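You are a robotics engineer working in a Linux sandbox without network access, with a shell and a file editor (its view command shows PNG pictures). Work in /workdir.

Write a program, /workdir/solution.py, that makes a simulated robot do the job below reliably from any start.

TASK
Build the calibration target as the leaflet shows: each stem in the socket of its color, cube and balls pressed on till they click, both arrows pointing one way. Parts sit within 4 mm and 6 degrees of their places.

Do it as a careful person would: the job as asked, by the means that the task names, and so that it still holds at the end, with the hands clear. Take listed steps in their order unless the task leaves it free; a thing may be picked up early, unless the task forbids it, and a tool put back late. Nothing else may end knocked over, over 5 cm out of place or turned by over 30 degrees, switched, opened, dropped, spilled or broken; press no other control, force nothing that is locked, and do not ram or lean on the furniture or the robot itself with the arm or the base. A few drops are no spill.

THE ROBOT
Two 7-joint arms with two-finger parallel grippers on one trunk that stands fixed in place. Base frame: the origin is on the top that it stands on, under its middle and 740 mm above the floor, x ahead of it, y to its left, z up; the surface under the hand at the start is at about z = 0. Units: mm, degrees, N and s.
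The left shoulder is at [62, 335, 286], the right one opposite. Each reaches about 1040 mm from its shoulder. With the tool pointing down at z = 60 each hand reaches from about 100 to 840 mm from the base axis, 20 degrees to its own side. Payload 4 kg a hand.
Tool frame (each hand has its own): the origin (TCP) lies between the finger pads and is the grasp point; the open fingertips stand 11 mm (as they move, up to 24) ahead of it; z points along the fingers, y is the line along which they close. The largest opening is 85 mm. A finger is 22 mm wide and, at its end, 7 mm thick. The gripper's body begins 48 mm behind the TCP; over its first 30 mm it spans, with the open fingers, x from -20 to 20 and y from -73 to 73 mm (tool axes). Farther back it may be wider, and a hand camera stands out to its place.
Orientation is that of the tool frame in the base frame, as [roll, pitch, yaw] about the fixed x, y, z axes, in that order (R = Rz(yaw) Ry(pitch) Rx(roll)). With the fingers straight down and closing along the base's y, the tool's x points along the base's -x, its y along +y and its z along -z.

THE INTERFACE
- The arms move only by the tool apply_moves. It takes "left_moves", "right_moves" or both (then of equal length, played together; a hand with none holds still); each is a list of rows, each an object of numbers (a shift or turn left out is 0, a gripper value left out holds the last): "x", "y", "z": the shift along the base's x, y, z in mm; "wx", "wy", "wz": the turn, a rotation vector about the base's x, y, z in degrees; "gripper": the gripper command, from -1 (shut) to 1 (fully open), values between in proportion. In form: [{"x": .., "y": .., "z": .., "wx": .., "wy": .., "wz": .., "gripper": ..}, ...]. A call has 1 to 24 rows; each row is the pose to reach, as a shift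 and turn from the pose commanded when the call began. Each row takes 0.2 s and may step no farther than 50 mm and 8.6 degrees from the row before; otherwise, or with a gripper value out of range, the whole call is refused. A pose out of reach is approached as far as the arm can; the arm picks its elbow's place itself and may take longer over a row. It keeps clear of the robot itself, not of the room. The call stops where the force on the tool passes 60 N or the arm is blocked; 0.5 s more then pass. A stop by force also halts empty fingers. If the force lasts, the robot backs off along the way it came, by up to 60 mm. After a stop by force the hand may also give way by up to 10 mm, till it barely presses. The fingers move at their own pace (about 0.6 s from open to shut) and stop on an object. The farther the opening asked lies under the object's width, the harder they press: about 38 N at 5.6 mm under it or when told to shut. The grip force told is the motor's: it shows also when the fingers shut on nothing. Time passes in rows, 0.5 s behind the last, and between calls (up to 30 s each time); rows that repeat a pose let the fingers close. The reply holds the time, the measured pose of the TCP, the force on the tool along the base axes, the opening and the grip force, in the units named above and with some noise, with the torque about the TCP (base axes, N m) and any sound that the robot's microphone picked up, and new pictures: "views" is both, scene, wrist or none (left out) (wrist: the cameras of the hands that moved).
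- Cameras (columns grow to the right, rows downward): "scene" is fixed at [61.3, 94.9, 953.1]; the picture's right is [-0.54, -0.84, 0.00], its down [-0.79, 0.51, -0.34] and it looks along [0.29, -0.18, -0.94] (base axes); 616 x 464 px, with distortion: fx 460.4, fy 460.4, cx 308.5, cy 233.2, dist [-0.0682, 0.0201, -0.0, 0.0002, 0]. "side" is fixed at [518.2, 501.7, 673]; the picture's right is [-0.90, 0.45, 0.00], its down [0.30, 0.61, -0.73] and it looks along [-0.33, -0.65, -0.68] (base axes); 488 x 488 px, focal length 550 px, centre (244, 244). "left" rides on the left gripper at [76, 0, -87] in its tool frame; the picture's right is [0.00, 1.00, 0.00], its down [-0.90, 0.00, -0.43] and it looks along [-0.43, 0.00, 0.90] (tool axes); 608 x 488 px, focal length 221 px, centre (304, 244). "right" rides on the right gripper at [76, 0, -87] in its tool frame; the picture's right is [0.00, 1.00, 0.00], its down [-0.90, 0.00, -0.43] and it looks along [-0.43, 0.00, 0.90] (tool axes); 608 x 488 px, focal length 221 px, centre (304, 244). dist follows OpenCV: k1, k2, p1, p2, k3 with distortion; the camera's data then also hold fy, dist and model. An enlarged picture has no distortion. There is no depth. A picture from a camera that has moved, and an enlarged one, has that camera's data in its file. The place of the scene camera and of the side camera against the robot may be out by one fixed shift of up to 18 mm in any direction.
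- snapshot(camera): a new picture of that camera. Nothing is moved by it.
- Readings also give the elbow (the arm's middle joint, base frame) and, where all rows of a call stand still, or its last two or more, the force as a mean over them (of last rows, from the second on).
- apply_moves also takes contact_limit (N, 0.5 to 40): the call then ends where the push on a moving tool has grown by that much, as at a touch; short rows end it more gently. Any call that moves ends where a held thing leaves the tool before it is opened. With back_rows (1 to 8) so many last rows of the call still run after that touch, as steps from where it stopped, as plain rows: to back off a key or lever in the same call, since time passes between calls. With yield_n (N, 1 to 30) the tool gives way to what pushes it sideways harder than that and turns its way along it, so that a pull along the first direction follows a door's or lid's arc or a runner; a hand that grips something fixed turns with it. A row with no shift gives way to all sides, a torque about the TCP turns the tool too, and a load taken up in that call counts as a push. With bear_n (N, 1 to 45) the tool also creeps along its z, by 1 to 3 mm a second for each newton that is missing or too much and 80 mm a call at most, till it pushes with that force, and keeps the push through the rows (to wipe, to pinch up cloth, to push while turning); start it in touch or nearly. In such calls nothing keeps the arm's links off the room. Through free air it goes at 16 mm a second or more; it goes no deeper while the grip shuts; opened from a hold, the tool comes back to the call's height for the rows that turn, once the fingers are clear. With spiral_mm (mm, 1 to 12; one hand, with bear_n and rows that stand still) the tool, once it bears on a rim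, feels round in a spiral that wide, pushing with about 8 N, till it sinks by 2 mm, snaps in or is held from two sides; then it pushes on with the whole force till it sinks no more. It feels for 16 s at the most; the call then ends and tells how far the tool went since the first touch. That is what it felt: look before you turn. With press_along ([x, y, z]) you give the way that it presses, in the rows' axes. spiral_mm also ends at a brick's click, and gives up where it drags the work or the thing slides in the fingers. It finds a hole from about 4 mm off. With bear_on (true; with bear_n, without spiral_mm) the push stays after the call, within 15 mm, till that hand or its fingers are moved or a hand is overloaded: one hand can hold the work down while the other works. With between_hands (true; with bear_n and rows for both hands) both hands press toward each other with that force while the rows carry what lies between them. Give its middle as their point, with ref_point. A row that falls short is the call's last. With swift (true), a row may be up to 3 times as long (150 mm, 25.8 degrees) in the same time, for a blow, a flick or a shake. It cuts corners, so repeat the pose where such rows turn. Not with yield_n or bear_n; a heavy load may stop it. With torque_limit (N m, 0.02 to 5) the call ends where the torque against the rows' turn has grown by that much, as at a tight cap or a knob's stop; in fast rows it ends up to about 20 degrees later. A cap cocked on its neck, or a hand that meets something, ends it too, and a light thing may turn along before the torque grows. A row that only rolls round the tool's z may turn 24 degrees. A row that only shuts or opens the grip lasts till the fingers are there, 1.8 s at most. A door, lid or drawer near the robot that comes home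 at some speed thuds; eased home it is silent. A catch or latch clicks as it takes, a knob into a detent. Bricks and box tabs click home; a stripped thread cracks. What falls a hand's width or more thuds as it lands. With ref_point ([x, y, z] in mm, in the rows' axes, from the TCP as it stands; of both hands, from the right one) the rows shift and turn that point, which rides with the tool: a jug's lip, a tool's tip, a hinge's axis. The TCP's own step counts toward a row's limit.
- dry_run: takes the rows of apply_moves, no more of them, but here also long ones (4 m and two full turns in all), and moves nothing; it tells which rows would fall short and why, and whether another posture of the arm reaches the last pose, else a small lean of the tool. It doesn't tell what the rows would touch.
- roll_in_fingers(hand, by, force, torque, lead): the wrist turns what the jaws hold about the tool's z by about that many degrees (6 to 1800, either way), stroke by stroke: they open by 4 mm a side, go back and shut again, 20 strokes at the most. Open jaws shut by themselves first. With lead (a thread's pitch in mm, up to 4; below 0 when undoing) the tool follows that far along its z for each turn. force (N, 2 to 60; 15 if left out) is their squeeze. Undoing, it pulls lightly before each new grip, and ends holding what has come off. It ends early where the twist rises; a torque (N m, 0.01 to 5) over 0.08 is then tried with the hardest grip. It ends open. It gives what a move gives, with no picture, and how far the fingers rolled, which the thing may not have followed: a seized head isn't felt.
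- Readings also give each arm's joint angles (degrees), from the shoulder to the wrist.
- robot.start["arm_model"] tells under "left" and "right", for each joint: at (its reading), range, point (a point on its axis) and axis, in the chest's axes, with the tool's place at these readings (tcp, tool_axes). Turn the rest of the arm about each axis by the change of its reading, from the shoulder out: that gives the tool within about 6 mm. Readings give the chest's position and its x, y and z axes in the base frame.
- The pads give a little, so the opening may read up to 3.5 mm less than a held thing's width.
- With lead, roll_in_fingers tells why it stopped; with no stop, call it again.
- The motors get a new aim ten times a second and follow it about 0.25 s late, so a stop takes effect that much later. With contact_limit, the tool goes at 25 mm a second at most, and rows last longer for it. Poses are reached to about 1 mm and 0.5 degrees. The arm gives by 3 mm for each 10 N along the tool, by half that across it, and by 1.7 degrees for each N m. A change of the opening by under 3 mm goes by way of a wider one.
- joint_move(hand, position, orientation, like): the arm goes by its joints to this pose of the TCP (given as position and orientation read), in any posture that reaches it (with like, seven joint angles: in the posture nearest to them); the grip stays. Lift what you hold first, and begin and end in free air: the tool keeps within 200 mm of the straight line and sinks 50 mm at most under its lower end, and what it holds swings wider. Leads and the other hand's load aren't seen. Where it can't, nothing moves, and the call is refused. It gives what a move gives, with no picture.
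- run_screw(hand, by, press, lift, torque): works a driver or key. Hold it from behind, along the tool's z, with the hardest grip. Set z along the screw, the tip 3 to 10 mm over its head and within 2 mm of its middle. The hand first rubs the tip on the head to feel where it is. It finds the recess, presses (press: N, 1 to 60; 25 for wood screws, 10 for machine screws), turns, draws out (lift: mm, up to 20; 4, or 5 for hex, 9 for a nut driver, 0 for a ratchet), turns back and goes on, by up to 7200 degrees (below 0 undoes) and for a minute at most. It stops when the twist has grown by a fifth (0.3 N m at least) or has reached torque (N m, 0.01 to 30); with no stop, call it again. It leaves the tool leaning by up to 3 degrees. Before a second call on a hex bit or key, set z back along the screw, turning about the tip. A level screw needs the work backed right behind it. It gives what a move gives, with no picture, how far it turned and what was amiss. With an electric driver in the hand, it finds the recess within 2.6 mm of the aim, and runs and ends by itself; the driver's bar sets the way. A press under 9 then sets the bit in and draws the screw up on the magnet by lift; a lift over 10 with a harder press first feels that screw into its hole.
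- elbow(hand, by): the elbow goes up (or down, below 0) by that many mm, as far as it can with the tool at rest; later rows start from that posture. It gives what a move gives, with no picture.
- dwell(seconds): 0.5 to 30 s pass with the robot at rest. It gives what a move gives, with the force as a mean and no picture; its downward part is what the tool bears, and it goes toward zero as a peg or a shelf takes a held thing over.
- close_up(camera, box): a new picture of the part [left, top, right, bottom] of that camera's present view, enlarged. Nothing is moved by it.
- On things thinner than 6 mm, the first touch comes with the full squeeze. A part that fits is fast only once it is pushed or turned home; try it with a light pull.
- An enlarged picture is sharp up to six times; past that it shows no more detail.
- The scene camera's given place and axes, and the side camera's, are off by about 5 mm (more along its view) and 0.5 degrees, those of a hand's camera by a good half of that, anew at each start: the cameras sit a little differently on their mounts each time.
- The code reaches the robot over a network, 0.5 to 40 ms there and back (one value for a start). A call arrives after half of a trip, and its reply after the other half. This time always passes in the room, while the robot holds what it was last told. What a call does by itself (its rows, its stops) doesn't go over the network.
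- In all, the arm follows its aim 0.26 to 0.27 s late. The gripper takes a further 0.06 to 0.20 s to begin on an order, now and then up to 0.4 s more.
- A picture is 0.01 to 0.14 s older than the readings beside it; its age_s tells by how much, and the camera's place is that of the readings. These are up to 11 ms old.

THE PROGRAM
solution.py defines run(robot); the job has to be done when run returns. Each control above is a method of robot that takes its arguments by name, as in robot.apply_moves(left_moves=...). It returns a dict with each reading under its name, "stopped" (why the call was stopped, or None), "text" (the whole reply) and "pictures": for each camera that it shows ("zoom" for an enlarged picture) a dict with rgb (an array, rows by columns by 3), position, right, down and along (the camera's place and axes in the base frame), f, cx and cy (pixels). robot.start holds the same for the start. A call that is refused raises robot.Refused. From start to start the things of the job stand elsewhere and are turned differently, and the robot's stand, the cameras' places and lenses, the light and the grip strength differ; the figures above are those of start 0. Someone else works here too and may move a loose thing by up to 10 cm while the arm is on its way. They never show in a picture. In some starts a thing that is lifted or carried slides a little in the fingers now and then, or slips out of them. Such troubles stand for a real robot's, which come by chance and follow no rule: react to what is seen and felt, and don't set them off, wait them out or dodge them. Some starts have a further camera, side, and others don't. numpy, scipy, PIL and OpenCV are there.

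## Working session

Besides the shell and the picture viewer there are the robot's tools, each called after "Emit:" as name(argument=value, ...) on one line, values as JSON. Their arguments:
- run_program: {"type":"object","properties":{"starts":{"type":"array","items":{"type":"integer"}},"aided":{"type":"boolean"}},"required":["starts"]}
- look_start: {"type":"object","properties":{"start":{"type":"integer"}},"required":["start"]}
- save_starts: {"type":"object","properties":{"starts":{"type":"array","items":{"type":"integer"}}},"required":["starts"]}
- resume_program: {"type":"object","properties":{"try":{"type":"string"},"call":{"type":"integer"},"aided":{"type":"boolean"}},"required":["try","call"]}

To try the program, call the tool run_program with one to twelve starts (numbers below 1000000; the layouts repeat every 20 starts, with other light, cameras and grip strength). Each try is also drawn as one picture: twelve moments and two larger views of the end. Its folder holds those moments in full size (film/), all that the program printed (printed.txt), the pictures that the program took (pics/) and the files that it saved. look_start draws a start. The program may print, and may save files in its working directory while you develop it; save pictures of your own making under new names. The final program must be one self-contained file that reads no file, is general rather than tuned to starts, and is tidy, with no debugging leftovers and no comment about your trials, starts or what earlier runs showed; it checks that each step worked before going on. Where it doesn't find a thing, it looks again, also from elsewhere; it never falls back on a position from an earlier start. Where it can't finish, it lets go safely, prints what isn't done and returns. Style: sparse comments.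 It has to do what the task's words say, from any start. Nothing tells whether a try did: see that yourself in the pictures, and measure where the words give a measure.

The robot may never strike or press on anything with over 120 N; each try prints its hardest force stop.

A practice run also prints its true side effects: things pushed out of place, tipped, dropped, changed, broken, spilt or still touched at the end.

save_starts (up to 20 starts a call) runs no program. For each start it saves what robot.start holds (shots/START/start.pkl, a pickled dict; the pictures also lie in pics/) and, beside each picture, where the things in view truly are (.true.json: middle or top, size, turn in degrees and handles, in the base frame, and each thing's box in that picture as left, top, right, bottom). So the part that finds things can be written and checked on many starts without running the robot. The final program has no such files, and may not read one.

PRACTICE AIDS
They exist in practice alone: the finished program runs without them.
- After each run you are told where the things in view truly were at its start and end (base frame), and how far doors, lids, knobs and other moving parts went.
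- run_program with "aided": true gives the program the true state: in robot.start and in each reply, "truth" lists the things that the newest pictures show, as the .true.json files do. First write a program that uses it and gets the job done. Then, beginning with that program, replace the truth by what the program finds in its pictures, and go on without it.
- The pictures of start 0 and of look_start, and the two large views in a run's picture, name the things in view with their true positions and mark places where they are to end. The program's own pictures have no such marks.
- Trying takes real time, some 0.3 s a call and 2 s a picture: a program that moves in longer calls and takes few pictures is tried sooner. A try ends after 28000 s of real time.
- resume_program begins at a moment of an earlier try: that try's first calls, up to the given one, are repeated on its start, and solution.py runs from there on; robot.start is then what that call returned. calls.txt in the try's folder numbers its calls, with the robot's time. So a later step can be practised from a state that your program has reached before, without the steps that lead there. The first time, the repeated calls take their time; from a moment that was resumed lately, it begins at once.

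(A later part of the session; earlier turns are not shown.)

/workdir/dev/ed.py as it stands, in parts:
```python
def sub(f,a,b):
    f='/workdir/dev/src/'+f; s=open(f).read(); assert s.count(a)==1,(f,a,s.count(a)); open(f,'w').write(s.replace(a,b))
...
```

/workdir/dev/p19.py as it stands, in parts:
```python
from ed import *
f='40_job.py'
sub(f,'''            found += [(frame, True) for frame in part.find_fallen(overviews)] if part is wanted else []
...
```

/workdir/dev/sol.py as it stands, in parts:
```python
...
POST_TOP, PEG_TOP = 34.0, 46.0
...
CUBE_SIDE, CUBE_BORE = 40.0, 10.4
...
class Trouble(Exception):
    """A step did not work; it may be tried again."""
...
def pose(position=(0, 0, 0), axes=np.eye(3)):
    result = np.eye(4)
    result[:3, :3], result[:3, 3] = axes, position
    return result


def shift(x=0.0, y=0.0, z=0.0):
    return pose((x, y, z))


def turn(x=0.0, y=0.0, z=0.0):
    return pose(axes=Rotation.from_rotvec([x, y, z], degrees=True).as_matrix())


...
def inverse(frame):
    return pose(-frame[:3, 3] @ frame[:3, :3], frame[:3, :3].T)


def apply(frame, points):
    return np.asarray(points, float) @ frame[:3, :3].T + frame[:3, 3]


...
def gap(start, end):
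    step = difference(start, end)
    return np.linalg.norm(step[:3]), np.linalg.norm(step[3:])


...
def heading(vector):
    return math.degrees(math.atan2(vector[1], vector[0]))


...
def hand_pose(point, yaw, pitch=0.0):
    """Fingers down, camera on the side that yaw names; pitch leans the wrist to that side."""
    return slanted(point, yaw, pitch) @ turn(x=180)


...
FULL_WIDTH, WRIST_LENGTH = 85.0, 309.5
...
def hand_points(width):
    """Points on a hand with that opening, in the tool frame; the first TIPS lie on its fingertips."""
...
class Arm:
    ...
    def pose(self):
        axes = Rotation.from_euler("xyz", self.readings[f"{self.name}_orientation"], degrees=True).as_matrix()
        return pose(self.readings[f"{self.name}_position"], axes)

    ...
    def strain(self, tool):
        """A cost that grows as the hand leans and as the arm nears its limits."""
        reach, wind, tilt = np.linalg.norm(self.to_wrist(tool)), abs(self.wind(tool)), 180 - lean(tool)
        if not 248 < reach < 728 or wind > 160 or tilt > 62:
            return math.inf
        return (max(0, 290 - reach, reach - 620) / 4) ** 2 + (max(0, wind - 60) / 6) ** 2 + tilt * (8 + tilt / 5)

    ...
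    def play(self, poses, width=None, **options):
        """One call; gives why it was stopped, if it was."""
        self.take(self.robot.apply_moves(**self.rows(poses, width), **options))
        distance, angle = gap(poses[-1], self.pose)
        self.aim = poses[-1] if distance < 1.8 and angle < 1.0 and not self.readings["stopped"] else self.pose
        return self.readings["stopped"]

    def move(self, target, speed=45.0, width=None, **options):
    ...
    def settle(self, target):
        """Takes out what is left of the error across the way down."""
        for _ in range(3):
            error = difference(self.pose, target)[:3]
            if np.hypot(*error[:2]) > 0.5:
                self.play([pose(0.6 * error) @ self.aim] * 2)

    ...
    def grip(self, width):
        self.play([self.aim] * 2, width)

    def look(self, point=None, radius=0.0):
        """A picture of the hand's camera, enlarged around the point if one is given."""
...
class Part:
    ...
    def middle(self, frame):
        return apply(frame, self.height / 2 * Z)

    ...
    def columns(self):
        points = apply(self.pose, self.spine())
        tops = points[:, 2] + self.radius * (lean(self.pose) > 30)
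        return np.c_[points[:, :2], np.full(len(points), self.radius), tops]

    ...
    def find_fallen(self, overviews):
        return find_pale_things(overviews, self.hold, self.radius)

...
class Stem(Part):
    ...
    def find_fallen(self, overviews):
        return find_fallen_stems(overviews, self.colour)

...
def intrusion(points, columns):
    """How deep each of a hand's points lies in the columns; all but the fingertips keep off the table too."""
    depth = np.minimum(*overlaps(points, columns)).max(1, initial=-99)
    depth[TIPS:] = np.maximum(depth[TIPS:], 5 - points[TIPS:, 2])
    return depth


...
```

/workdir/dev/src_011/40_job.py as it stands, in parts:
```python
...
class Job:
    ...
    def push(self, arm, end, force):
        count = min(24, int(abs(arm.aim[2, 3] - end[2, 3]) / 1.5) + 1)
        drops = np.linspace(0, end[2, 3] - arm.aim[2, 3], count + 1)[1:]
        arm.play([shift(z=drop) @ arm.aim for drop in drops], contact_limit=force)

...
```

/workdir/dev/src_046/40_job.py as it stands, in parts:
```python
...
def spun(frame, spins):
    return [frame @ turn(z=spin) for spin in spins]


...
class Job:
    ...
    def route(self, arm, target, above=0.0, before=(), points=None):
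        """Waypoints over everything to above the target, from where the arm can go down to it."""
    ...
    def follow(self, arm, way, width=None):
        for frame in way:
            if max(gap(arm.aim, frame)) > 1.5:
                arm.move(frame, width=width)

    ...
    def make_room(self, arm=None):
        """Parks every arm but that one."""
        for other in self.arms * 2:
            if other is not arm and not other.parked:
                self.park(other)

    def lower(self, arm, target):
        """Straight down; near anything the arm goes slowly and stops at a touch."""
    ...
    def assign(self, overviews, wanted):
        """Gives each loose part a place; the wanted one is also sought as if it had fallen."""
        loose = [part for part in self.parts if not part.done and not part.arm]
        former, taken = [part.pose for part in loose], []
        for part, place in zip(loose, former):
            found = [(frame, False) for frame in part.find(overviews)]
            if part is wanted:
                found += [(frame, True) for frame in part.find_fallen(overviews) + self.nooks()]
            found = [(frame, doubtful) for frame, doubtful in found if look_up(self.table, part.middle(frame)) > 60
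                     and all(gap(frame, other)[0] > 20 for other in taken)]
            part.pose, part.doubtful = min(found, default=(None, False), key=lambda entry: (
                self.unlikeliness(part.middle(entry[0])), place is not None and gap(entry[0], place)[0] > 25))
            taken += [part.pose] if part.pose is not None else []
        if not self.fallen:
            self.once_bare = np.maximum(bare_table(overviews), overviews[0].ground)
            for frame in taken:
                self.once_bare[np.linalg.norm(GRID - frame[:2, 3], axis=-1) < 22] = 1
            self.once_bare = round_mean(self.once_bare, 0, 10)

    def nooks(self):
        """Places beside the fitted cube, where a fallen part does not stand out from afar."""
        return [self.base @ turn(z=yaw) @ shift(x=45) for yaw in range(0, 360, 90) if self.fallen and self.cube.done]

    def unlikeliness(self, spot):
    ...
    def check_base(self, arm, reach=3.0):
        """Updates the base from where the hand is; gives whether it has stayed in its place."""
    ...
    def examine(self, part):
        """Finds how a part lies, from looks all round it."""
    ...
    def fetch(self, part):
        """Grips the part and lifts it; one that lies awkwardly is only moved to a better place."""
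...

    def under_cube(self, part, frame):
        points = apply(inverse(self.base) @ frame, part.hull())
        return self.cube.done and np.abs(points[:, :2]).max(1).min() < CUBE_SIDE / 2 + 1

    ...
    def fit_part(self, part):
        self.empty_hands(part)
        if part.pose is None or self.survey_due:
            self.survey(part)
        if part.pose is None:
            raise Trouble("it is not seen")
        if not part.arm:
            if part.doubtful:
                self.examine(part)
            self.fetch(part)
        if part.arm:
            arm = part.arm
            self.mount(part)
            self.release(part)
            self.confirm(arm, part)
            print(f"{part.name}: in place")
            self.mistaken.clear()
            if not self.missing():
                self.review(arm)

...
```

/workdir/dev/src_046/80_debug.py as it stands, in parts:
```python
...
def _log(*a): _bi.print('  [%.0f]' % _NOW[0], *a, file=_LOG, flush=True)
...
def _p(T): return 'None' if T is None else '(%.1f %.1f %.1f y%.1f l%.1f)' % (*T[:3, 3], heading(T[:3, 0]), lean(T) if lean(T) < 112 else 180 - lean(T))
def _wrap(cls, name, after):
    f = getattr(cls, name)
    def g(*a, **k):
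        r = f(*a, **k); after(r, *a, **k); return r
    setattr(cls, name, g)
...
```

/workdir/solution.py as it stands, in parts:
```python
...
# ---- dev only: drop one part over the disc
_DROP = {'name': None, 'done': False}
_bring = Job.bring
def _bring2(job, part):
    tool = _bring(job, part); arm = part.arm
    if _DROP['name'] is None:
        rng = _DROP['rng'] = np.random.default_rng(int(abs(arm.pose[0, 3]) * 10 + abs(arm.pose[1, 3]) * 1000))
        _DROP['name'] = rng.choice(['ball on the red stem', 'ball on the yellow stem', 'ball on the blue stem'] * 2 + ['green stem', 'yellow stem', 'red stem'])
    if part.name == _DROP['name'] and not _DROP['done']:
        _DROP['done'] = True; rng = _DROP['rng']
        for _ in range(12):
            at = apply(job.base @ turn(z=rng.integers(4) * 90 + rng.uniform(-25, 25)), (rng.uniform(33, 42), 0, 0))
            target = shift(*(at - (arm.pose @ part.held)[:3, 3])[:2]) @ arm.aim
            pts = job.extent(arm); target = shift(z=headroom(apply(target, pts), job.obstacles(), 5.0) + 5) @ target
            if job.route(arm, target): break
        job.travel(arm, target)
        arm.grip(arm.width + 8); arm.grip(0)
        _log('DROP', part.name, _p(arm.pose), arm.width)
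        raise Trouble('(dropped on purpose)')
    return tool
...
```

Emit:
run_program(starts=[250,251,252,253,254,255,256,257,258,259,260,261], aided=true)

```text
start 250: the program ran to its end; ended at 901 s after 720 calls; force stops 0; side effects: none; picture: runs/048_start250/film.png
truly, at the start (base frame, mm): target base middle [209.0, -95.0, 23.0], turned 69.0 degrees; green stem middle [400.0, 239.0, 58.0], turned -68.0 degrees; red stem middle [419.0, 193.0, 38.0], turned -68.0 degrees; blue stem middle [437.0, 146.0, 68.0], turned -68.0 degrees; yellow stem middle [456.0, 100.0, 48.0], turned -68.0 degrees; marker ball middle [366.0, -91.0, 16.0], turned -76.0 degrees; marker ball middle [295.0, -293.0, 16.0], turned -180.0 degrees; marker ball middle [410.0, -205.0, 16.0], turned 155.0 degrees; marker ball middle [462.0, -445.0, 16.0], turned -3.0 degrees; code cube middle [361.0, -335.0, 20.0], turned -54.0 degrees; stem holder middle [428.0, 169.0, 11.0], turned -68.0 degrees; leaflet middle [622.0, -97.0, 133.0], turned -91.0 degrees; notebook middle [605.0, -520.0, 7.0], turned -96.0 degrees; pen pot middle [605.0, 300.0, 49.0], turned -90.0 degrees
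truly, at the end (base frame, mm): target base middle [209.0, -95.0, 23.0], turned 69.0 degrees; green stem middle [176.0, -33.0, 68.0], turned -73.0 degrees; red stem middle [226.0, -161.0, 48.0], turned -70.0 degrees; blue stem middle [146.0, -125.0, 78.0], turned -59.0 degrees; yellow stem middle [261.0, -51.0, 58.0], turned -74.0 degrees; marker ball middle [226.0, -161.0, 88.0], turned -80.0 degrees; marker ball middle [261.0, -51.0, 108.0], turned 175.0 degrees; marker ball middle [146.0, -125.0, 148.0], turned 151.0 degrees; marker ball middle [176.0, -33.0, 128.0], turned -172.0 degrees; code cube middle [209.0, -95.0, 54.0], turned 70.0 degrees; pen pot middle [605.0, 300.0, 49.0], turned -90.0 degrees; stem holder middle [428.0, 170.0, 11.0], turned -68.0 degrees; notebook middle [605.0, -520.0, 7.0], turned -96.0 degrees
The target is built.

start 251: the program ran to its end; ended at 1421 s after 1069 calls; force stops 0; side effects: none; picture: runs/048_start251/film.png
truly, at the start (base frame, mm): target base middle [348.0, 57.0, 23.0], turned -89.0 degrees; green stem middle [316.0, 396.0, 58.0], turned -96.0 degrees; red stem middle [311.0, 346.0, 38.0], turned -96.0 degrees; blue stem middle [305.0, 296.0, 68.0], turned -96.0 degrees; yellow stem middle [300.0, 246.0, 48.0], turned -96.0 degrees; marker ball middle [295.0, -97.0, 16.0], turned -151.0 degrees; marker ball middle [184.0, -186.0, 16.0], turned 110.0 degrees; marker ball middle [408.0, -105.0, 16.0], turned -9.0 degrees; marker ball middle [256.0, -327.0, 16.0], turned -47.0 degrees; code cube middle [84.0, -118.0, 20.0], turned -36.0 degrees; leaflet middle [552.0, 88.0, 133.0], turned -91.0 degrees; stem holder middle [308.0, 321.0, 11.0], turned -96.0 degrees; pen pot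 middle [555.0, 450.0, 49.0], turned -90.0 degrees; notebook middle [555.0, -370.0, 7.0], turned -96.0 degrees
truly, at the end (base frame, mm): target base middle [348.0, 58.0, 23.0], turned -89.0 degrees; green stem middle [401.0, 12.0, 68.0], turned 175.0 degrees; red stem middle [308.0, 113.0, 48.0], turned -95.0 degrees; blue stem middle [396.0, 108.0, 78.0], turned -117.0 degrees; yellow stem middle [315.0, -3.0, 58.0], turned -96.0 degrees; marker ball middle [308.0, 113.0, 88.0], turned -151.0 degrees; marker ball middle [401.0, 12.0, 128.0], turned 95.0 degrees; marker ball middle [315.0, -3.0, 108.0], turned 6.0 degrees; marker ball middle [389.0, 47.0, 30.0], turned 34.0 degrees; code cube middle [349.0, 58.0, 54.0], turned -89.0 degrees; pen pot middle [555.0, 450.0, 49.0], turned -90.0 degrees; stem holder middle [308.0, 320.0, 11.0], turned -96.0 degrees; notebook middle [555.0, -370.0, 7.0], turned -96.0 degrees; leaflet middle [552.0, 88.0, 133.0], turned -91.0 degrees
Not done: ball on the blue stem

start 252: the program ran to its end; ended at 1458 s after 1102 calls; force stops 0; side effects: none; picture: runs/048_start252/film.png
truly, at the start (base frame, mm): target base middle [341.0, -48.0, 23.0], turned -89.0 degrees; green stem middle [321.0, 295.0, 58.0], turned -77.0 degrees; red stem middle [332.0, 247.0, 38.0], turned -77.0 degrees; blue stem middle [343.0, 198.0, 68.0], turned -77.0 degrees; yellow stem middle [355.0, 149.0, 48.0], turned -77.0 degrees; marker ball middle [265.0, -297.0, 16.0], turned -176.0 degrees; marker ball middle [323.0, -376.0, 16.0], turned -49.0 degrees; marker ball middle [456.0, -254.0, 16.0], turned -91.0 degrees; marker ball middle [184.0, -267.0, 16.0], turned -151.0 degrees; code cube middle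 [421.0, -182.0, 20.0], turned -77.0 degrees; stem holder middle [338.0, 222.0, 11.0], turned -77.0 degrees; leaflet middle [619.0, -50.0, 133.0], turned -90.0 degrees; pen pot middle [605.0, 350.0, 49.0], turned -90.0 degrees; notebook middle [605.0, -470.0, 7.0], turned -96.0 degrees
truly, at the end (base frame, mm): target base middle [341.0, -48.0, 23.0], turned -89.0 degrees; green stem middle [395.0, -93.0, 68.0], turned -86.0 degrees; red stem middle [300.0, 8.0, 48.0], turned -75.0 degrees; blue stem middle [388.0, 3.0, 78.0], turned -77.0 degrees; yellow stem middle [309.0, -108.0, 58.0], turned -95.0 degrees; marker ball middle [344.0, -85.0, 30.0], turned 166.0 degrees; marker ball middle [309.0, -108.0, 108.0], turned -57.0 degrees; marker ball middle [395.0, -93.0, 128.0], turned -91.0 degrees; marker ball middle [300.0, 8.0, 88.0], turned -149.0 degrees; code cube middle [341.0, -48.0, 54.0], turned -89.0 degrees; pen pot middle [605.0, 350.0, 49.0], turned -90.0 degrees; stem holder middle [338.0, 222.0, 11.0], turned -77.0 degrees; notebook middle [605.0, -470.0, 7.0], turned -96.0 degrees
Not done: ball on the blue stem

start 253: the program ran to its end; ended at 1360 s after 1121 calls; force stops 0; side effects: none; picture: runs/048_start253/film.png
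truly, at the start (base frame, mm): target base middle [227.0, -79.0, 23.0], turned -100.0 degrees; green stem middle [232.0, 229.0, 58.0], turned -101.0 degrees; red stem middle [222.0, 180.0, 38.0], turned -101.0 degrees; blue stem middle [212.0, 131.0, 68.0], turned -101.0 degrees; yellow stem middle [203.0, 82.0, 48.0], turned -101.0 degrees; marker ball middle [206.0, -248.0, 16.0], turned -59.0 degrees; marker ball middle [352.0, -501.0, 16.0], turned -31.0 degrees; marker ball middle [360.0, -389.0, 16.0], turned -11.0 degrees; marker ball middle [311.0, -267.0, 16.0], turned 29.0 degrees; code cube middle [175.0, -372.0, 20.0], turned 47.0 degrees; leaflet middle [510.0, -118.0, 133.0], turned -90.0 degrees; notebook middle [505.0, -520.0, 7.0], turned -96.0 degrees; parts bin middle [505.0, -820.0, 63.0], turned -88.0 degrees; pen pot middle [505.0, 300.0, 49.0], turned -90.0 degrees
truly, at the end (base frame, mm): target base middle [227.0, -79.0, 23.0], turned -100.0 degrees; green stem middle [271.0, -134.0, 68.0], turned -111.0 degrees; red stem middle [197.0, -17.0, 48.0], turned -117.0 degrees; blue stem middle [283.0, -38.0, 78.0], turned -125.0 degrees; yellow stem middle [184.0, -133.0, 58.0], turned -96.0 degrees; marker ball middle [197.0, -17.0, 88.0], turned -59.0 degrees; marker ball middle [225.0, -39.0, 30.0], turned -23.0 degrees; marker ball middle [271.0, -134.0, 128.0], turned -17.0 degrees; marker ball middle [184.0, -133.0, 108.0], turned 35.0 degrees; code cube middle [227.0, -79.0, 54.0], turned -100.0 degrees; pen pot middle [505.0, 300.0, 49.0], turned -90.0 degrees; leaflet middle [510.0, -118.0, 133.0], turned -90.0 degrees; notebook middle [505.0, -520.0, 7.0], turned -96.0 degrees
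Not done: ball on the blue stem

start 254: the program ran to its end; ended at 1622 s after 1182 calls; force stops 0; side effects: none; picture: runs/048_start254/film.png
truly, at the start (base frame, mm): target base middle [370.0, -146.0, 23.0], turned -90.0 degrees; green stem middle [301.0, 241.0, 58.0], turned -101.0 degrees; red stem middle [291.0, 192.0, 38.0], turned -101.0 degrees; blue stem middle [282.0, 143.0, 68.0], turned -101.0 degrees; yellow stem middle [272.0, 94.0, 48.0], turned -101.0 degrees; marker ball middle [190.0, -154.0, 16.0], turned -113.0 degrees; marker ball middle [400.0, -341.0, 16.0], turned 26.0 degrees; marker ball middle [389.0, 63.0, 16.0], turned 104.0 degrees; marker ball middle [231.0, -279.0, 16.0], turned -109.0 degrees; code cube middle [377.0, -282.0, 20.0], turned -71.0 degrees; leaflet middle [580.0, -47.0, 133.0], turned -89.0 degrees; stem holder middle [287.0, 167.0, 11.0], turned -101.0 degrees; notebook middle [605.0, -520.0, 7.0], turned -96.0 degrees; pen pot middle [605.0, 300.0, 49.0], turned -90.0 degrees
truly, at the end (base frame, mm): target base middle [370.0, -146.0, 23.0], turned -90.0 degrees; green stem middle [422.0, -192.0, 68.0], turned 49.0 degrees; red stem middle [330.0, -90.0, 48.0], turned -146.0 degrees; blue stem middle [418.0, -96.0, 78.0], turned 20.0 degrees; yellow stem middle [336.0, -206.0, 58.0], turned -101.0 degrees; marker ball middle [351.0, -180.0, 30.0], turned -99.0 degrees; marker ball middle [422.0, -192.0, 128.0], turned -65.0 degrees; marker ball middle [336.0, -206.0, 108.0], turned 47.0 degrees; marker ball middle [330.0, -90.0, 88.0], turned -109.0 degrees; code cube middle [370.0, -146.0, 54.0], turned -89.0 degrees; pen pot middle [605.0, 300.0, 49.0], turned -90.0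 degrees; notebook middle [605.0, -520.0, 7.0], turned -96.0 degrees; stem holder middle [286.0, 168.0, 11.0], turned -101.0 degrees
Not done: ball on the blue stem

start 255: the program ran to its end; ended at 1286 s after 1060 calls; force stops 0; side effects: none; picture: runs/048_start255/film.png
truly, at the start (base frame, mm): target base middle [329.0, 75.0, 23.0], turned 87.0 degrees; green stem middle [377.0, 435.0, 58.0], turned -130.0 degrees; red stem middle [345.0, 397.0, 38.0], turned -130.0 degrees; blue stem middle [313.0, 358.0, 68.0], turned -130.0 degrees; yellow stem middle [281.0, 320.0, 48.0], turned -130.0 degrees; marker ball middle [403.0, -112.0, 16.0], turned -24.0 degrees; marker ball middle [276.0, -161.0, 16.0], turned -44.0 degrees; marker ball middle [185.0, 173.0, 16.0], turned 53.0 degrees; marker ball middle [269.0, -70.0, 16.0], turned -22.0 degrees; code cube middle [143.0, 38.0, 20.0], turned 115.0 degrees; leaflet middle [556.0, 44.0, 133.0], turned -87.0 degrees; stem holder middle [329.0, 377.0, 11.0], turned -130.0 degrees; pen pot middle [555.0, 500.0, 49.0], turned -90.0 degrees; notebook middle [555.0, -320.0, 7.0], turned -96.0 degrees
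truly, at the end (base frame, mm): target base middle [329.0, 75.0, 23.0], turned 87.0 degrees; green stem middle [279.0, 123.0, 68.0], turned -132.0 degrees; red stem middle [366.0, 17.0, 48.0], turned -132.0 degrees; blue stem middle [279.0, 27.0, 78.0], turned -132.0 degrees; yellow stem middle [366.0, 134.0, 58.0], turned -147.0 degrees; marker ball middle [279.0, 123.0, 128.0], turned -10.0 degrees; marker ball middle [366.0, 134.0, 108.0], turned -46.0 degrees; marker ball middle [325.0, 37.0, 30.0], turned 57.0 degrees; marker ball middle [366.0, 17.0, 88.0], turned -22.0 degrees; code cube middle [329.0, 75.0, 54.0], turned 87.0 degrees; stem holder middle [328.0, 377.0, 11.0], turned -130.0 degrees; pen pot middle [555.0, 500.0, 49.0], turned -90.0 degrees; notebook middle [555.0, -320.0, 7.0], turned -96.0 degrees; parts bin middle [555.0, -620.0, 63.0], turned -88.0 degrees
Not done: ball on the blue stem

start 256: the program ran to its end; ended at 1402 s after 1111 calls; force stops 0; side effects: none; picture: runs/048_start256/film.png
truly, at the start (base frame, mm): target base middle [249.0, -58.0, 23.0], turned -25.0 degrees; green stem middle [328.0, 277.0, 58.0], turned -111.0 degrees; red stem middle [310.0, 230.0, 38.0], turned -111.0 degrees; blue stem middle [292.0, 184.0, 68.0], turned -111.0 degrees; yellow stem middle [274.0, 137.0, 48.0], turned -111.0 degrees; marker ball middle [339.0, -277.0, 16.0], turned 69.0 degrees; marker ball middle [134.0, -228.0, 16.0], turned 7.0 degrees; marker ball middle [299.0, -385.0, 16.0], turned -6.0 degrees; marker ball middle [306.0, -476.0, 16.0], turned 89.0 degrees; code cube middle [451.0, -341.0, 20.0], turned -167.0 degrees; leaflet middle [512.0, -5.0, 133.0], turned -89.0 degrees; notebook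 middle [555.0, -470.0, 7.0], turned -96.0 degrees; pen pot middle [555.0, 350.0, 49.0], turned -90.0 degrees; stem holder middle [301.0, 207.0, 11.0], turned -111.0 degrees
truly, at the end (base frame, mm): target base middle [249.0, -58.0, 23.0], turned -25.0 degrees; green stem middle [312.0, -30.0, 68.0], turned -106.0 degrees; red stem middle [181.0, -71.0, 48.0], turned -61.0 degrees; blue stem middle [223.0, 6.0, 78.0], turned -113.0 degrees; yellow stem middle [289.0, -114.0, 58.0], turned -107.0 degrees; marker ball middle [181.0, -71.0, 88.0], turned 74.0 degrees; marker ball middle [255.0, -11.0, 30.0], turned 58.0 degrees; marker ball middle [289.0, -114.0, 108.0], turned -2.0 degrees; marker ball middle [312.0, -30.0, 128.0], turned 108.0 degrees; code cube middle [249.0, -58.0, 54.0], turned -25.0 degrees; pen pot middle [555.0, 350.0, 49.0], turned -90.0 degrees; notebook middle [555.0, -470.0, 7.0], turned -96.0 degrees; stem holder middle [300.0, 208.0, 11.0], turned -111.0 degrees
Not done: ball on the blue stem

start 257: the program ran to its end; ended at 551 s after 469 calls; force stops 0; side effects: none; picture: runs/048_start257/film.png
truly, at the start (base frame, mm): target base middle [200.0, -128.0, 23.0], turned -68.0 degrees; green stem middle [277.0, 196.0, 58.0], turned -103.0 degrees; red stem middle [266.0, 147.0, 38.0], turned -103.0 degrees; blue stem middle [255.0, 99.0, 68.0], turned -103.0 degrees; yellow stem middle [244.0, 50.0, 48.0], turned -103.0 degrees; marker ball middle [350.0, -35.0, 16.0], turned -3.0 degrees; marker ball middle [458.0, -213.0, 16.0], turned -123.0 degrees; marker ball middle [449.0, -70.0, 16.0], turned 132.0 degrees; marker ball middle [453.0, -316.0, 16.0], turned 27.0 degrees; code cube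 middle [421.0, -418.0, 20.0], turned 164.0 degrees; leaflet middle [602.0, 26.0, 133.0], turned -90.0 degrees; notebook middle [605.0, -470.0, 7.0], turned -96.0 degrees; parts bin middle [605.0, -770.0, 63.0], turned -88.0 degrees; stem holder middle [261.0, 123.0, 11.0], turned -103.0 degrees
truly, at the end (base frame, mm): target base middle [200.0, -128.0, 23.0], turned -68.0 degrees; green stem middle [265.0, -152.0, 68.0], turned -96.0 degrees; red stem middle [142.0, -91.0, 48.0], turned -81.0 degrees; blue stem middle [226.0, -64.0, 78.0], turned -96.0 degrees; yellow stem middle [191.0, -196.0, 58.0], turned -96.0 degrees; marker ball middle [142.0, -91.0, 88.0], turned 4.0 degrees; marker ball middle [226.0, -64.0, 148.0], turned 178.0 degrees; marker ball middle [191.0, -196.0, 108.0], turned 139.0 degrees; marker ball middle [265.0, -152.0, 128.0], turned -15.0 degrees; code cube middle [200.0, -128.0, 54.0], turned -68.0 degrees; pen pot middle [605.0, 350.0, 49.0], turned -90.0 degrees; notebook middle [605.0, -470.0, 7.0], turned -96.0 degrees
The target is built.

start 258: the program ran to its end; ended at 1296 s after 1046 calls; force stops 0; side effects: none; picture: runs/048_start258/film.png
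truly, at the start (base frame, mm): target base middle [261.0, -98.0, 23.0], turned 142.0 degrees; green stem middle [297.0, 305.0, 58.0], turned -97.0 degrees; red stem middle [292.0, 255.0, 38.0], turned -97.0 degrees; blue stem middle [286.0, 205.0, 68.0], turned -97.0 degrees; yellow stem middle [280.0, 156.0, 48.0], turned -97.0 degrees; marker ball middle [364.0, 128.0, 16.0], turned 120.0 degrees; marker ball middle [417.0, -287.0, 16.0], turned -114.0 degrees; marker ball middle [489.0, -209.0, 16.0], turned 150.0 degrees; marker ball middle [337.0, -267.0, 16.0], turned 60.0 degrees; code cube middle [289.0, -413.0, 20.0], turned -153.0 degrees; leaflet middle [649.0, -155.0, 133.0], turned -89.0 degrees; pen pot middle [655.0, 350.0, 49.0], turned -90.0 degrees; notebook middle [655.0, -470.0, 7.0], turned -96.0 degrees; stem holder middle [289.0, 230.0, 11.0], turned -97.0 degrees
truly, at the end (base frame, mm): target base middle [261.0, -98.0, 23.0], turned 141.0 degrees; green stem middle [193.0, -110.0, 68.0], turned -90.0 degrees; red stem middle [330.0, -102.0, 48.0], turned -60.0 degrees; blue stem middle [270.0, -167.0, 78.0], turned -90.0 degrees; yellow stem middle [236.0, -34.0, 58.0], turned -90.0 degrees; marker ball middle [330.0, -102.0, 88.0], turned 127.0 degrees; marker ball middle [236.0, -34.0, 108.0], turned -108.0 degrees; marker ball middle [193.0, -110.0, 128.0], turned 126.0 degrees; marker ball middle [263.0, -56.0, 30.0], turned 68.0 degrees; code cube middle [261.0, -98.0, 54.0], turned 141.0 degrees; pen pot middle [655.0, 350.0, 49.0], turned -90.0 degrees; stem holder middle [288.0, 231.0, 11.0], turned -96.0 degrees; leaflet middle [649.0, -155.0, 133.0], turned -89.0 degrees; notebook middle [655.0, -470.0, 7.0], turned -96.0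 degrees
Not done: ball on the blue stem

start 259: the program ran to its end; ended at 1247 s after 887 calls; force stops 0; side effects: none; picture: runs/048_start259/film.png
truly, at the start (base frame, mm): target base middle [281.0, -22.0, 23.0], turned -139.0 degrees; green stem middle [359.0, 329.0, 58.0], turned -83.0 degrees; red stem middle [364.0, 280.0, 38.0], turned -83.0 degrees; blue stem middle [370.0, 230.0, 68.0], turned -83.0 degrees; yellow stem middle [376.0, 180.0, 48.0], turned -83.0 degrees; marker ball middle [230.0, -408.0, 16.0], turned -157.0 degrees; marker ball middle [69.0, -91.0, 16.0], turned 143.0 degrees; marker ball middle [299.0, -401.0, 16.0], turned -33.0 degrees; marker ball middle [344.0, -347.0, 16.0], turned 83.0 degrees; code cube middle [258.0, -224.0, 20.0], turned 69.0 degrees; leaflet middle [564.0, 63.0, 133.0], turned -91.0 degrees; stem holder middle [367.0, 255.0, 11.0], turned -83.0 degrees; notebook middle [555.0, -420.0, 7.0], turned -96.0 degrees; pen pot middle [555.0, 400.0, 49.0], turned -90.0 degrees
truly, at the end (base frame, mm): target base middle [281.0, -22.0, 23.0], turned -139.0 degrees; green stem middle [280.0, -91.0, 68.0], turned -103.0 degrees; red stem middle [256.0, -44.0, 46.0], turned -148.0 degrees; blue stem middle [351.0, -26.0, 78.0], turned -118.0 degrees; yellow stem middle [214.0, -35.0, 58.0], turned -88.0 degrees; marker ball middle [230.0, -408.0, 16.0], turned -157.0 degrees; marker ball middle [69.0, -91.0, 16.0], turned 143.0 degrees; marker ball middle [299.0, -401.0, 16.0], turned -33.0 degrees; marker ball middle [344.0, -347.0, 16.0], turned 83.0 degrees; code cube middle [281.0, -22.0, 54.0], turned -140.0 degrees; pen pot middle [555.0, 400.0, 49.0], turned -90.0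 degrees; stem holder middle [367.0, 255.0, 11.0], turned -83.0 degrees; notebook middle [555.0, -420.0, 7.0], turned -96.0 degrees
Not done: red stem, ball on the red stem, ball on the yellow stem, ball on the green stem, ball on the blue stem

start 260: the program ran to its end; ended at 1404 s after 1130 calls; force stops 0; side effects: none; picture: runs/048_start260/film.png
truly, at the start (base frame, mm): target base middle [332.0, -90.0, 23.0], turned 33.0 degrees; green stem middle [338.0, 229.0, 58.0], turned -69.0 degrees; red stem middle [356.0, 183.0, 38.0], turned -69.0 degrees; blue stem middle [374.0, 136.0, 68.0], turned -69.0 degrees; yellow stem middle [392.0, 89.0, 48.0], turned -69.0 degrees; marker ball middle [201.0, -347.0, 16.0], turned -8.0 degrees; marker ball middle [369.0, -338.0, 16.0], turned -156.0 degrees; marker ball middle [390.0, -247.0, 16.0], turned -121.0 degrees; marker ball middle [112.0, -90.0, 16.0], turned -86.0 degrees; code cube middle [351.0, -485.0, 20.0], turned -131.0 degrees; leaflet middle [572.0, -111.0, 133.0], turned -89.0 degrees; pen pot middle [555.0, 300.0, 49.0], turned -90.0 degrees; stem holder middle [365.0, 159.0, 11.0], turned -69.0 degrees
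truly, at the end (base frame, mm): target base middle [332.0, -90.0, 23.0], turned 34.0 degrees; green stem middle [341.0, -21.0, 68.0], turned -65.0 degrees; red stem middle [307.0, -154.0, 48.0], turned -65.0 degrees; blue stem middle [263.0, -78.0, 78.0], turned -81.0 degrees; yellow stem middle [400.0, -85.0, 58.0], turned -110.0 degrees; marker ball middle [341.0, -21.0, 128.0], turned -4.0 degrees; marker ball middle [309.0, -55.0, 30.0], turned -157.0 degrees; marker ball middle [307.0, -154.0, 88.0], turned -117.0 degrees; marker ball middle [400.0, -85.0, 108.0], turned -128.0 degrees; code cube middle [332.0, -90.0, 54.0], turned 34.0 degrees; pen pot middle [555.0, 300.0, 49.0], turned -90.0 degrees; notebook middle [555.0, -520.0, 7.0], turned -96.0 degrees; leaflet middle [572.0, -111.0, 133.0], turned -89.0 degrees; stem holder middle [366.0, 159.0, 11.0], turned -69.0 degrees
Not done: ball on the blue stem

start 261: the program ran to its end; ended at 464 s after 422 calls; force stops 0; side effects: none; picture: runs/048_start261/film.png
truly, at the start (base frame, mm): target base middle [326.0, 16.0, 23.0], turned 1.0 degrees; green stem middle [248.0, 303.0, 58.0], turned -111.0 degrees; red stem middle [230.0, 257.0, 38.0], turned -111.0 degrees; blue stem middle [212.0, 210.0, 68.0], turned -111.0 degrees; yellow stem middle [194.0, 163.0, 48.0], turned -111.0 degrees; marker ball middle [193.0, 59.0, 16.0], turned -74.0 degrees; marker ball middle [111.0, -88.0, 16.0], turned 92.0 degrees; marker ball middle [146.0, -242.0, 16.0], turned 68.0 degrees; marker ball middle [401.0, -110.0, 16.0], turned 98.0 degrees; code cube middle [324.0, -193.0, 20.0], turned -124.0 degrees; leaflet middle [555.0, 101.0, 133.0], turned -85.0 degrees;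 pen pot middle [555.0, 400.0, 49.0], turned -90.0 degrees; stem holder middle [221.0, 233.0, 11.0], turned -111.0 degrees; notebook middle [555.0, -420.0, 7.0], turned -96.0 degrees
truly, at the end (base frame, mm): target base middle [326.0, 16.0, 23.0], turned 1.0 degrees; green stem middle [372.0, 69.0, 68.0], turned -95.0 degrees; red stem middle [270.0, -24.0, 48.0], turned -141.0 degrees; blue stem middle [275.0, 64.0, 78.0], turned -111.0 degrees; yellow stem middle [386.0, -17.0, 58.0], turned -114.0 degrees; marker ball middle [386.0, -17.0, 108.0], turned -133.0 degrees; marker ball middle [275.0, 64.0, 148.0], turned 92.0 degrees; marker ball middle [270.0, -24.0, 88.0], turned 38.0 degrees; marker ball middle [372.0, 69.0, 128.0], turned 113.0 degrees; code cube middle [326.0, 16.0, 54.0], turned 1.0 degrees; pen pot middle [555.0, 400.0, 49.0], turned -90.0 degrees; notebook middle [555.0, -420.0, 7.0], turned -96.0 degrees; leaflet middle [555.0, 101.0, 133.0], turned -85.0 degrees; stem holder middle [221.0, 233.0, 11.0], turned -111.0 degrees
The target is built.
```

```bash
cd /workdir; for s in 251 252 253 254 255 256 258 260 259; do echo == $s; sed -n '/DROP/,$p' runs/048_start$s/log.txt | grep -E "^\[" | sed -E 's/^\[[0-9]+\] //' | cut -c1-80 | sort | uniq -c | sort -rn | head -4; sed -n '/DROP/,$p' runs/048_start$s/log.txt | grep -E "examine" | head -2 | cut -c1-150; done; sed -n '/green stem: in place/,$p' runs/048_start256/log.txt | tail -n +2| grep -v "survey base" | sed -n '/ball on the green stem: in place/,$p' | head -24 | cut -c1-170
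```

```text
== 251
      3 ball on the blue stem: the left arm was stopped: stopped in row 7 (left hand): t
      3 ball on the blue stem: the left arm was stopped: stopped in row 5 (left hand): t
      3 ball on the blue stem: it does not lie right between the fingers
      2 ball on the blue stem: the right arm was stopped: stopped in row 9 (right hand):
  [465] examine (386.3 46.4 15.1 y-1.3 l6.2) axis 13 sup [0.68, 0.99, 0.85] TRUE (array([ 0.1,  0.2, -0.5]), 0)
  [505] examine (376.9 53.1 20.5 y-28.8 l44.7) axis -28 sup [0.53, 0.83, 0.58] TRUE (array([ 1.5, -0.9, -1.5]), 0)
== 252
      7 ball on the blue stem: it is not where it was expected
      3 ball on the blue stem: the right arm was stopped: stopped in row 9 (right hand):
      3 ball on the blue stem: it is not seen standing where it was expected
      2 ball on the blue stem: the right arm was stopped: stopped in row 16 (right hand)
  [404] examine (344.6 -85.8 14.7 y-0.0 l0.6) axis 99 sup [0.94, 0.61, 0.82] TRUE (array([-0.5,  0.6, -0.2]), 0)
  [447] examine (344.4 -85.7 14.5 y0.0 l0.4) axis 104 sup [0.94, 0.49, 0.79] TRUE (array([-0.3,  0.6, -0. ]), 0)
== 253
      9 ball on the blue stem: the right arm was stopped: stopped in row 13 (right hand)
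      4 ball on the blue stem: the right arm was stopped: stopped in row 14 (right hand)
      2 ball on the blue stem: the right arm was stopped: stopped in row 5 (right hand):
      2 ball on the blue stem: the right arm was stopped: stopped in row 15 (right hand)
  [492] examine (224.7 -38.6 14.5 y-0.1 l0.3) axis -55 sup [0.92, 0.6, 0.91] TRUE (array([ 0.2, -0.3, -0. ]), 0)
  [518] examine (224.7 -38.7 14.7 y0.1 l0.3) axis -49 sup [0.93, 0.67, 0.9] TRUE (array([ 0.2, -0.3, -0.2]), 0)
== 254
      7 ball on the blue stem: it does not lie right between the fingers
      3 ball on the blue stem: the right arm was stopped: stopped in row 17 (right hand)
      3 ball on the blue stem: the left arm was stopped: stopped in row 19 (left hand): 
      2 ball on the blue stem: the right arm was stopped: stopped in row 21 (right hand)
  [509] examine (354.0 -183.8 14.7 y0.1 l0.3) axis 132 sup [0.94, 0.89, 0.93] TRUE (array([ 0. , -0.3, -0.2]), 0)
  [548] examine (350.8 -181.5 14.3 y0.0 l0.5) axis 146 sup [0.92, 0.94, 0.95] TRUE (array([0.3, 0.5, 0.2]), 0)
== 255
     11 ball on the blue stem: the left arm was stopped: stopped in row 14 (left hand): 
      3 ball on the blue stem: the left arm was stopped: stopped in row 15 (left hand): 
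      2 ball on the blue stem: the right arm was stopped: stopped in row 12 (right hand)
      2 ball on the blue stem: the left arm was stopped: stopped in row 9 (left hand): t
  [459] examine (324.5 36.6 14.5 y0.1 l0.8) axis 122 sup [0.4, 0.79, 0.94] TRUE (array([0.6, 0.2, 0. ]), 0)
  [482] examine (324.5 36.6 14.6 y0.0 l0.3) axis 129 sup [0.76, 0.92, 0.45] TRUE (array([ 0.6,  0.3, -0.1]), 0)
== 256
      7 ball on the blue stem: the right arm was stopped: stopped in row 16 (right hand)
      3 ball on the blue stem: the right arm was stopped: stopped in row 3 (right hand):
      3 ball on the blue stem: it is not where it was expected
      3 ball on the blue stem: it is not seen standing where it was expected
  [575] examine (255.4 -11.3 14.5 y0.0 l0.3) axis -54 sup [0.89, 0.91, 0.89] TRUE (array([-0.5,  0.4, -0. ]), 0)
  [608] examine (255.4 -11.2 14.5 y0.0 l0.2) axis -156 sup [0.95, 0.91, 0.9] TRUE (array([-0.4,  0.2, -0. ]), 0)
== 258
      6 ball on the blue stem: it is not where it was expected
      6 ball on the blue stem: it is not seen standing where it was expected
      5 ball on the blue stem: the right arm was stopped: stopped in row 22 (right hand)
      4 ball on the blue stem: the right arm was stopped: stopped in row 21 (right hand)
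  [708] examine (271.9 -63.8 14.6 y0.0 l0.4) axis 159 sup [0.95, 0.95, 0.87] TRUE (array([ 0.2, -0.3, -0.1]), 0)
  [745] examine (265.3 -60.5 14.9 y-0.0 l1.6) axis 79 sup [0.92, 0.91, 0.9] TRUE (array([-0.4,  0.1, -0.4]), 1)
== 260
      3 ball on the blue stem: the right arm was stopped: stopped in row 15 (right hand)
      3 ball on the blue stem: the right arm was stopped: stopped in row 14 (right hand)
      3 ball on the blue stem: the right arm was stopped: stopped in row 13 (right hand)
      3 ball on the blue stem: the left arm was stopped: stopped in row 14 (left hand): 
  [470] examine (309.0 -54.5 15.0 y-0.5 l0.1) axis 167 sup [0.95, 0.94, 0.38] TRUE (array([ 0. , -0.5, -0.5]), 0)
  [498] examine (309.3 -54.7 14.5 y0.0 l0.3) axis 46 sup [0.93, 0.94, 0.32] TRUE (array([-0.3, -0.3,  0. ]), 0)
== 259
      9 red stem: the right arm was stopped: stopped in row 12 (right hand): the force o
      6 red stem: the left arm was stopped: stopped in row 10 (left hand): the force on 
      4 red stem: the right arm was stopped: stopped in row 13 (right hand): the force o
      4 red stem: the right arm was stopped: stopped in row 11 (right hand): the force o
  [254] examine (256.4 -44.2 14.1 y155.1 l0.3) axis 68 sup [0.85, 0.83, 0.93] TRUE (array([-0.5,  0.1, -0.1]), 0)
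  [288] examine (256.2 -44.1 14.4 y-113.1 l0.3) axis 58 sup [0.9, 0.8, 0.92] TRUE (array([-0.3, -0. , -0.4]), 0)
[375] ball on the green stem: in place
  [379] plan ball on the blue stem left (132.5 -225.0 27.5 y-60.0 l0.0) height 302 1 goal (223.1 6.2 132.0 y-24.7 l0.0)
  [385] left (131.9 -225.5 252.9 y-60.7 l0.2) F [ 0.2 -0.2  0.6] w 48.2 ['left hand out of reach, approached as far as the arm can: row 2 (row 2: the arm would meet the o
[385] ball on the blue stem: the left arm falls short
  [386] plan ball on the blue stem left (132.5 -225.0 27.5 y0.0 l0.0) height 99 2 goal (223.1 6.2 132.0 y-54.7 l0.0)
[392] ball on the blue stem: it is not seen standing where it was expected
[420] ball on the blue stem: it is not where it was expected
  [436] swing right (419.8 -379.6 379.4 y90.0 l0.1) [-10.   7.  -3.  86.   0.  87.  98.]
  [450] assign ball on the blue stem [365.  -97.5]  TRUE ([255.0, -11.0, 30.0], 0)
  [450] plan ball on the blue stem right (365.0 -97.5 27.5 y165.0 l0.0) height 293 1 goal (223.1 6.2 132.0 y-159.7 l0.0)
[461] ball on the blue stem: it is not seen standing where it was expected
[483] ball on the blue stem: it is not where it was expected
  [503] assign ball on the blue stem [ 375. -255.]  TRUE ([255.0, -11.0, 30.0], 0)
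  [503] plan ball on the blue stem right (375.0 -255.0 27.5 y90.0 l0.0) height 293 1 goal (223.1 6.2 132.0 y-24.7 l0.0)
[510] ball on the blue stem: it is not seen standing where it was expected
[534] ball on the blue stem: it is not where it was expected
  [558] assign ball on the blue stem [255. -10.] ? TRUE ([255.0, -11.0, 30.0], 0)
  [575] examine (255.4 -11.3 14.5 y0.0 l0.3) axis -54 sup [0.89, 0.91, 0.89] TRUE (array([-0.5,  0.4, -0. ]), 0)
  [575] plan ball on the blue stem right (255.0 -9.6 42.7 y105.0 l12.0) height 224 1 goal (223.1 6.2 132.0 y-99.7 l0.0)
  [590] right (255.6 -9.9 94.6 y105.3 l11.6) F [ 0.3 -0.6  1.1] w 41.8 ['TOUCH']
[590] ball on the blue stem: the right arm was stopped: stopped in row 3 (right hand): the force on the tool changed by as much as was asked; the commanded pose now lies 
  [608] examine (255.4 -11.2 14.5 y0.0 l0.2) axis -156 sup [0.95, 0.91, 0.9] TRUE (array([-0.4,  0.2, -0. ]), 0)
  [621] swing right (420.1 -380.0 379.9 y90.1 l0.3) [-11.   7.  -4.  86.   0.  88.  98.]
  [621] plan ball on the blue stem left (254.9 -9.4 42.7 y-75.0 l12.0) height 303 1 goal (223.1 6.2 132.0 y-9.7 l0.0)
```

```bash
cd /workdir/dev; cat > p20.py <<'E'
from ed import *
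f='40_job.py'
sub(f,'''    def nooks(self):
        """Places beside the fitted cube, where a fallen part does not stand out from afar."""
        return [self.base @ turn(z=yaw) @ shift(x=45) for yaw in range(0, 360, 90) if self.fallen and self.cube.done]
''','''    def lanes(self):
        """Places between the sockets, each with its x pointing away from the cube."""
        return [frame @ shift(x=45) for frame in spun(self.base, range(0, 360, 90))]
''')
sub(f,'''                found += [(frame, True) for frame in part.find_fallen(overviews) + self.nooks()]
''','''                unseen = self.lanes() if self.fallen and self.cube.done else []
                found += [(frame, True) for frame in part.find_fallen(overviews) + unseen]
''')
sub(f,'''    def under_cube(self, part, frame):''','''    def hemmed_in(self, part):
        """Whether it is a ball between the cube and the stems, where the fingers cannot close round it."""
        spot = apply(inverse(self.base), part.middle(part.pose))
        return isinstance(part, Ball) and np.abs(spot[:2]).max() < 58 and spot[2] < PEG_TOP

    def straddles(self, lane, spot):
        """Arms and hand poses astride the cube, with a finger behind that spot in the lane, the best first."""
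        stems = np.vstack([part.columns() for part in self.parts if part.done and part is not self.cube])
        found = []
        for arm, side, offset in product(self.arms, (90, -90), range(-16, 17, 2)):
            tool = hand_pose(apply(lane, (-45, offset, 39)), heading(lane[:3, 0]) + side)
            clash = max(intrusion(apply(tool, hand_points(FULL_WIDTH)), stems).max() + 4, 0)
            found.append((arm.strain(tool) + 400 * clash + 20 * abs((spot - tool[:3, 3]) @ lane[:3, 1]), arm, tool))
        return [entry[1:] for entry in sorted(found, key=itemgetter(0)) if entry[0] < math.inf]

    def rake(self, part):
        """Opens the fingers astride the cube, so that the back of one pushes the part outward."""
        lane = min(self.lanes(), key=lambda frame: gap(frame, part.pose)[0])
        for arm, tool in self.straddles(lane, part.middle(part.pose)):
            self.make_room(arm)
            if way := self.route(arm, tool, 65.0):
                break
        else:
            raise Trouble("the cube is out of reach")
        self.follow(arm, way)
        arm.grip(CUBE_SIDE + 5)
        on_base = inverse(self.base) @ tool
        self.check_base(arm)
        above = shift(z=34) @ self.base @ on_base
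        self.lower(arm, above)
        arm.settle(above)
        arm.push(34, 4)
        for width in np.linspace(CUBE_SIDE + 11, FULL_WIDTH, 6):
            arm.play([arm.aim] * 3, width, bear_n=5)
        part.pose = pose(35 * lane[:3, 0]) @ part.pose
        arm.move(shift(z=5) @ arm.pose, 5.0)
        arm.move(pose(15 * lane[:3, 0]) @ arm.aim, 5.0, contact_limit=7)

    def under_cube(self, part, frame):''')
sub(f,'''                self.examine(part)
            self.fetch(part)
''','''                self.examine(part)
            part.tries += 1
            if self.hemmed_in(part) and part.tries % 4:
                self.rake(part)
            else:
                self.fetch(part)
''')
E
python3 p20.py; python3 - <<'E'
s=open('/workdir/dev/disc_drop.py.txt').read()
s=s.replace("['ball on the red stem', 'ball on the yellow stem', 'ball on the blue stem'] * 2 + ['green stem', 'yellow stem', 'red stem']","['ball on the red stem', 'ball on the yellow stem', 'ball on the blue stem']")
s=s.replace("rng.uniform(-25, 25)), (rng.uniform(33, 42), 0, 0))","rng.uniform(-35, 35)), (rng.uniform(29, 42), 0, 0))")
s+='''_wrap(Job, 'rake', lambda r, j, p: _log('raked', *[(a.name, _p(inverse(j.base) @ a.pose)) for a in j.arms if not a.parked]))
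_pl = Arm.play
def _pl2(arm, poses, width=None, **o):
    r = _pl(arm, poses, width, **o)
    if 'bear_n' in o: _log('bear', _p(arm.pose), arm.width, arm.force); arm.look()
    return r
Arm.play = _pl2
_wrap(Job, 'examine', lambda r, j, p: _log('on base', apply(inverse(j.base), p.middle(p.pose))))
'''
open('/workdir/dev/disc_drop.py.txt','w').write(s)
E
python3 --version; grep -n "assign" ../runs/048_start255/log.txt | head -5 | cut -c1-150; awk '$2>=455 && $2<=462' ../runs/048_start255/calls.txt | grep -v dry | tr '\n' ';'
```

```text
Python 3.13.15
113:  [339] assign ball on the blue stem [150.  242.5]  TRUE ([325.0, 37.0, 30.0], 0)
118:  [398] assign ball on the blue stem [395.  70.] ? TRUE ([325.0, 37.0, 30.0], 0)
121:  [439] assign ball on the blue stem [322.5  35. ] ? TRUE ([325.0, 37.0, 30.0], 0)
404 455.7 s apply_moves;405 455.7 s close_up;406 455.7 s snapshot;408 456.5 s apply_moves;409 459.1 s apply_moves;410 459.1 s close_up;411 459.1 s snapshot;
```

```bash
cd /workdir/dev; sed -e "s/_DROP = {'name': None, 'done': False}/_DROP = {'name': 'none', 'done': True}/" disc_drop.py.txt > nodrop.py.txt; time python3 mkresume.py 048_start255 409 dev/src/80_debug.py dev/nodrop.py.txt
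```

```text
time 459.1 [('cube', True, False), ('blue stem', True, False), ('green stem', True, False), ('yellow stem', True, False), ('red stem', True, False), ('ball on the red stem', True, False), ('ball on the yellow stem', True, False), ('ball on the green stem', True, False), ('ball on the blue stem', False, False)]
real	0m33.319s
user	0m33.278s
sys	0m0.457s
```

Emit:
resume_program(try="048_start255", call=409, aided=true)

```text
start 255: the program ran to its end; ended at 609 s after 134 calls; force stops 0; side effects: none; picture: runs/049_start255/film.png
truly, at the start (base frame, mm): target base middle [329.0, 75.0, 23.0], turned 87.0 degrees; green stem middle [377.0, 435.0, 58.0], turned -130.0 degrees; red stem middle [345.0, 397.0, 38.0], turned -130.0 degrees; blue stem middle [313.0, 358.0, 68.0], turned -130.0 degrees; yellow stem middle [281.0, 320.0, 48.0], turned -130.0 degrees; marker ball middle [403.0, -112.0, 16.0], turned -24.0 degrees; marker ball middle [276.0, -161.0, 16.0], turned -44.0 degrees; marker ball middle [185.0, 173.0, 16.0], turned 53.0 degrees; marker ball middle [269.0, -70.0, 16.0], turned -22.0 degrees; code cube middle [143.0, 38.0, 20.0], turned 115.0 degrees; leaflet middle [556.0, 44.0, 133.0], turned -87.0 degrees; stem holder middle [329.0, 377.0, 11.0], turned -130.0 degrees; pen pot middle [555.0, 500.0, 49.0], turned -90.0 degrees; notebook middle [555.0, -320.0, 7.0], turned -96.0 degrees
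truly, at the end (base frame, mm): target base middle [329.0, 75.0, 23.0], turned 87.0 degrees; green stem middle [279.0, 123.0, 68.0], turned -132.0 degrees; red stem middle [366.0, 17.0, 48.0], turned -132.0 degrees; blue stem middle [278.0, 27.0, 78.0], turned -132.0 degrees; yellow stem middle [366.0, 133.0, 58.0], turned -147.0 degrees; marker ball middle [279.0, 123.0, 128.0], turned -11.0 degrees; marker ball middle [366.0, 133.0, 108.0], turned -46.0 degrees; marker ball middle [278.0, 27.0, 148.0], turned 70.0 degrees; marker ball middle [366.0, 17.0, 88.0], turned -23.0 degrees; code cube middle [329.0, 75.0, 54.0], turned 87.0 degrees; stem holder middle [328.0, 377.0, 11.0], turned -130.0 degrees; pen pot middle [555.0, 500.0, 49.0], turned -90.0 degrees; notebook middle [555.0, -320.0, 7.0], turned -96.0 degrees; parts bin middle [555.0, -620.0, 63.0], turned -88.0 degrees
The target is built.
```

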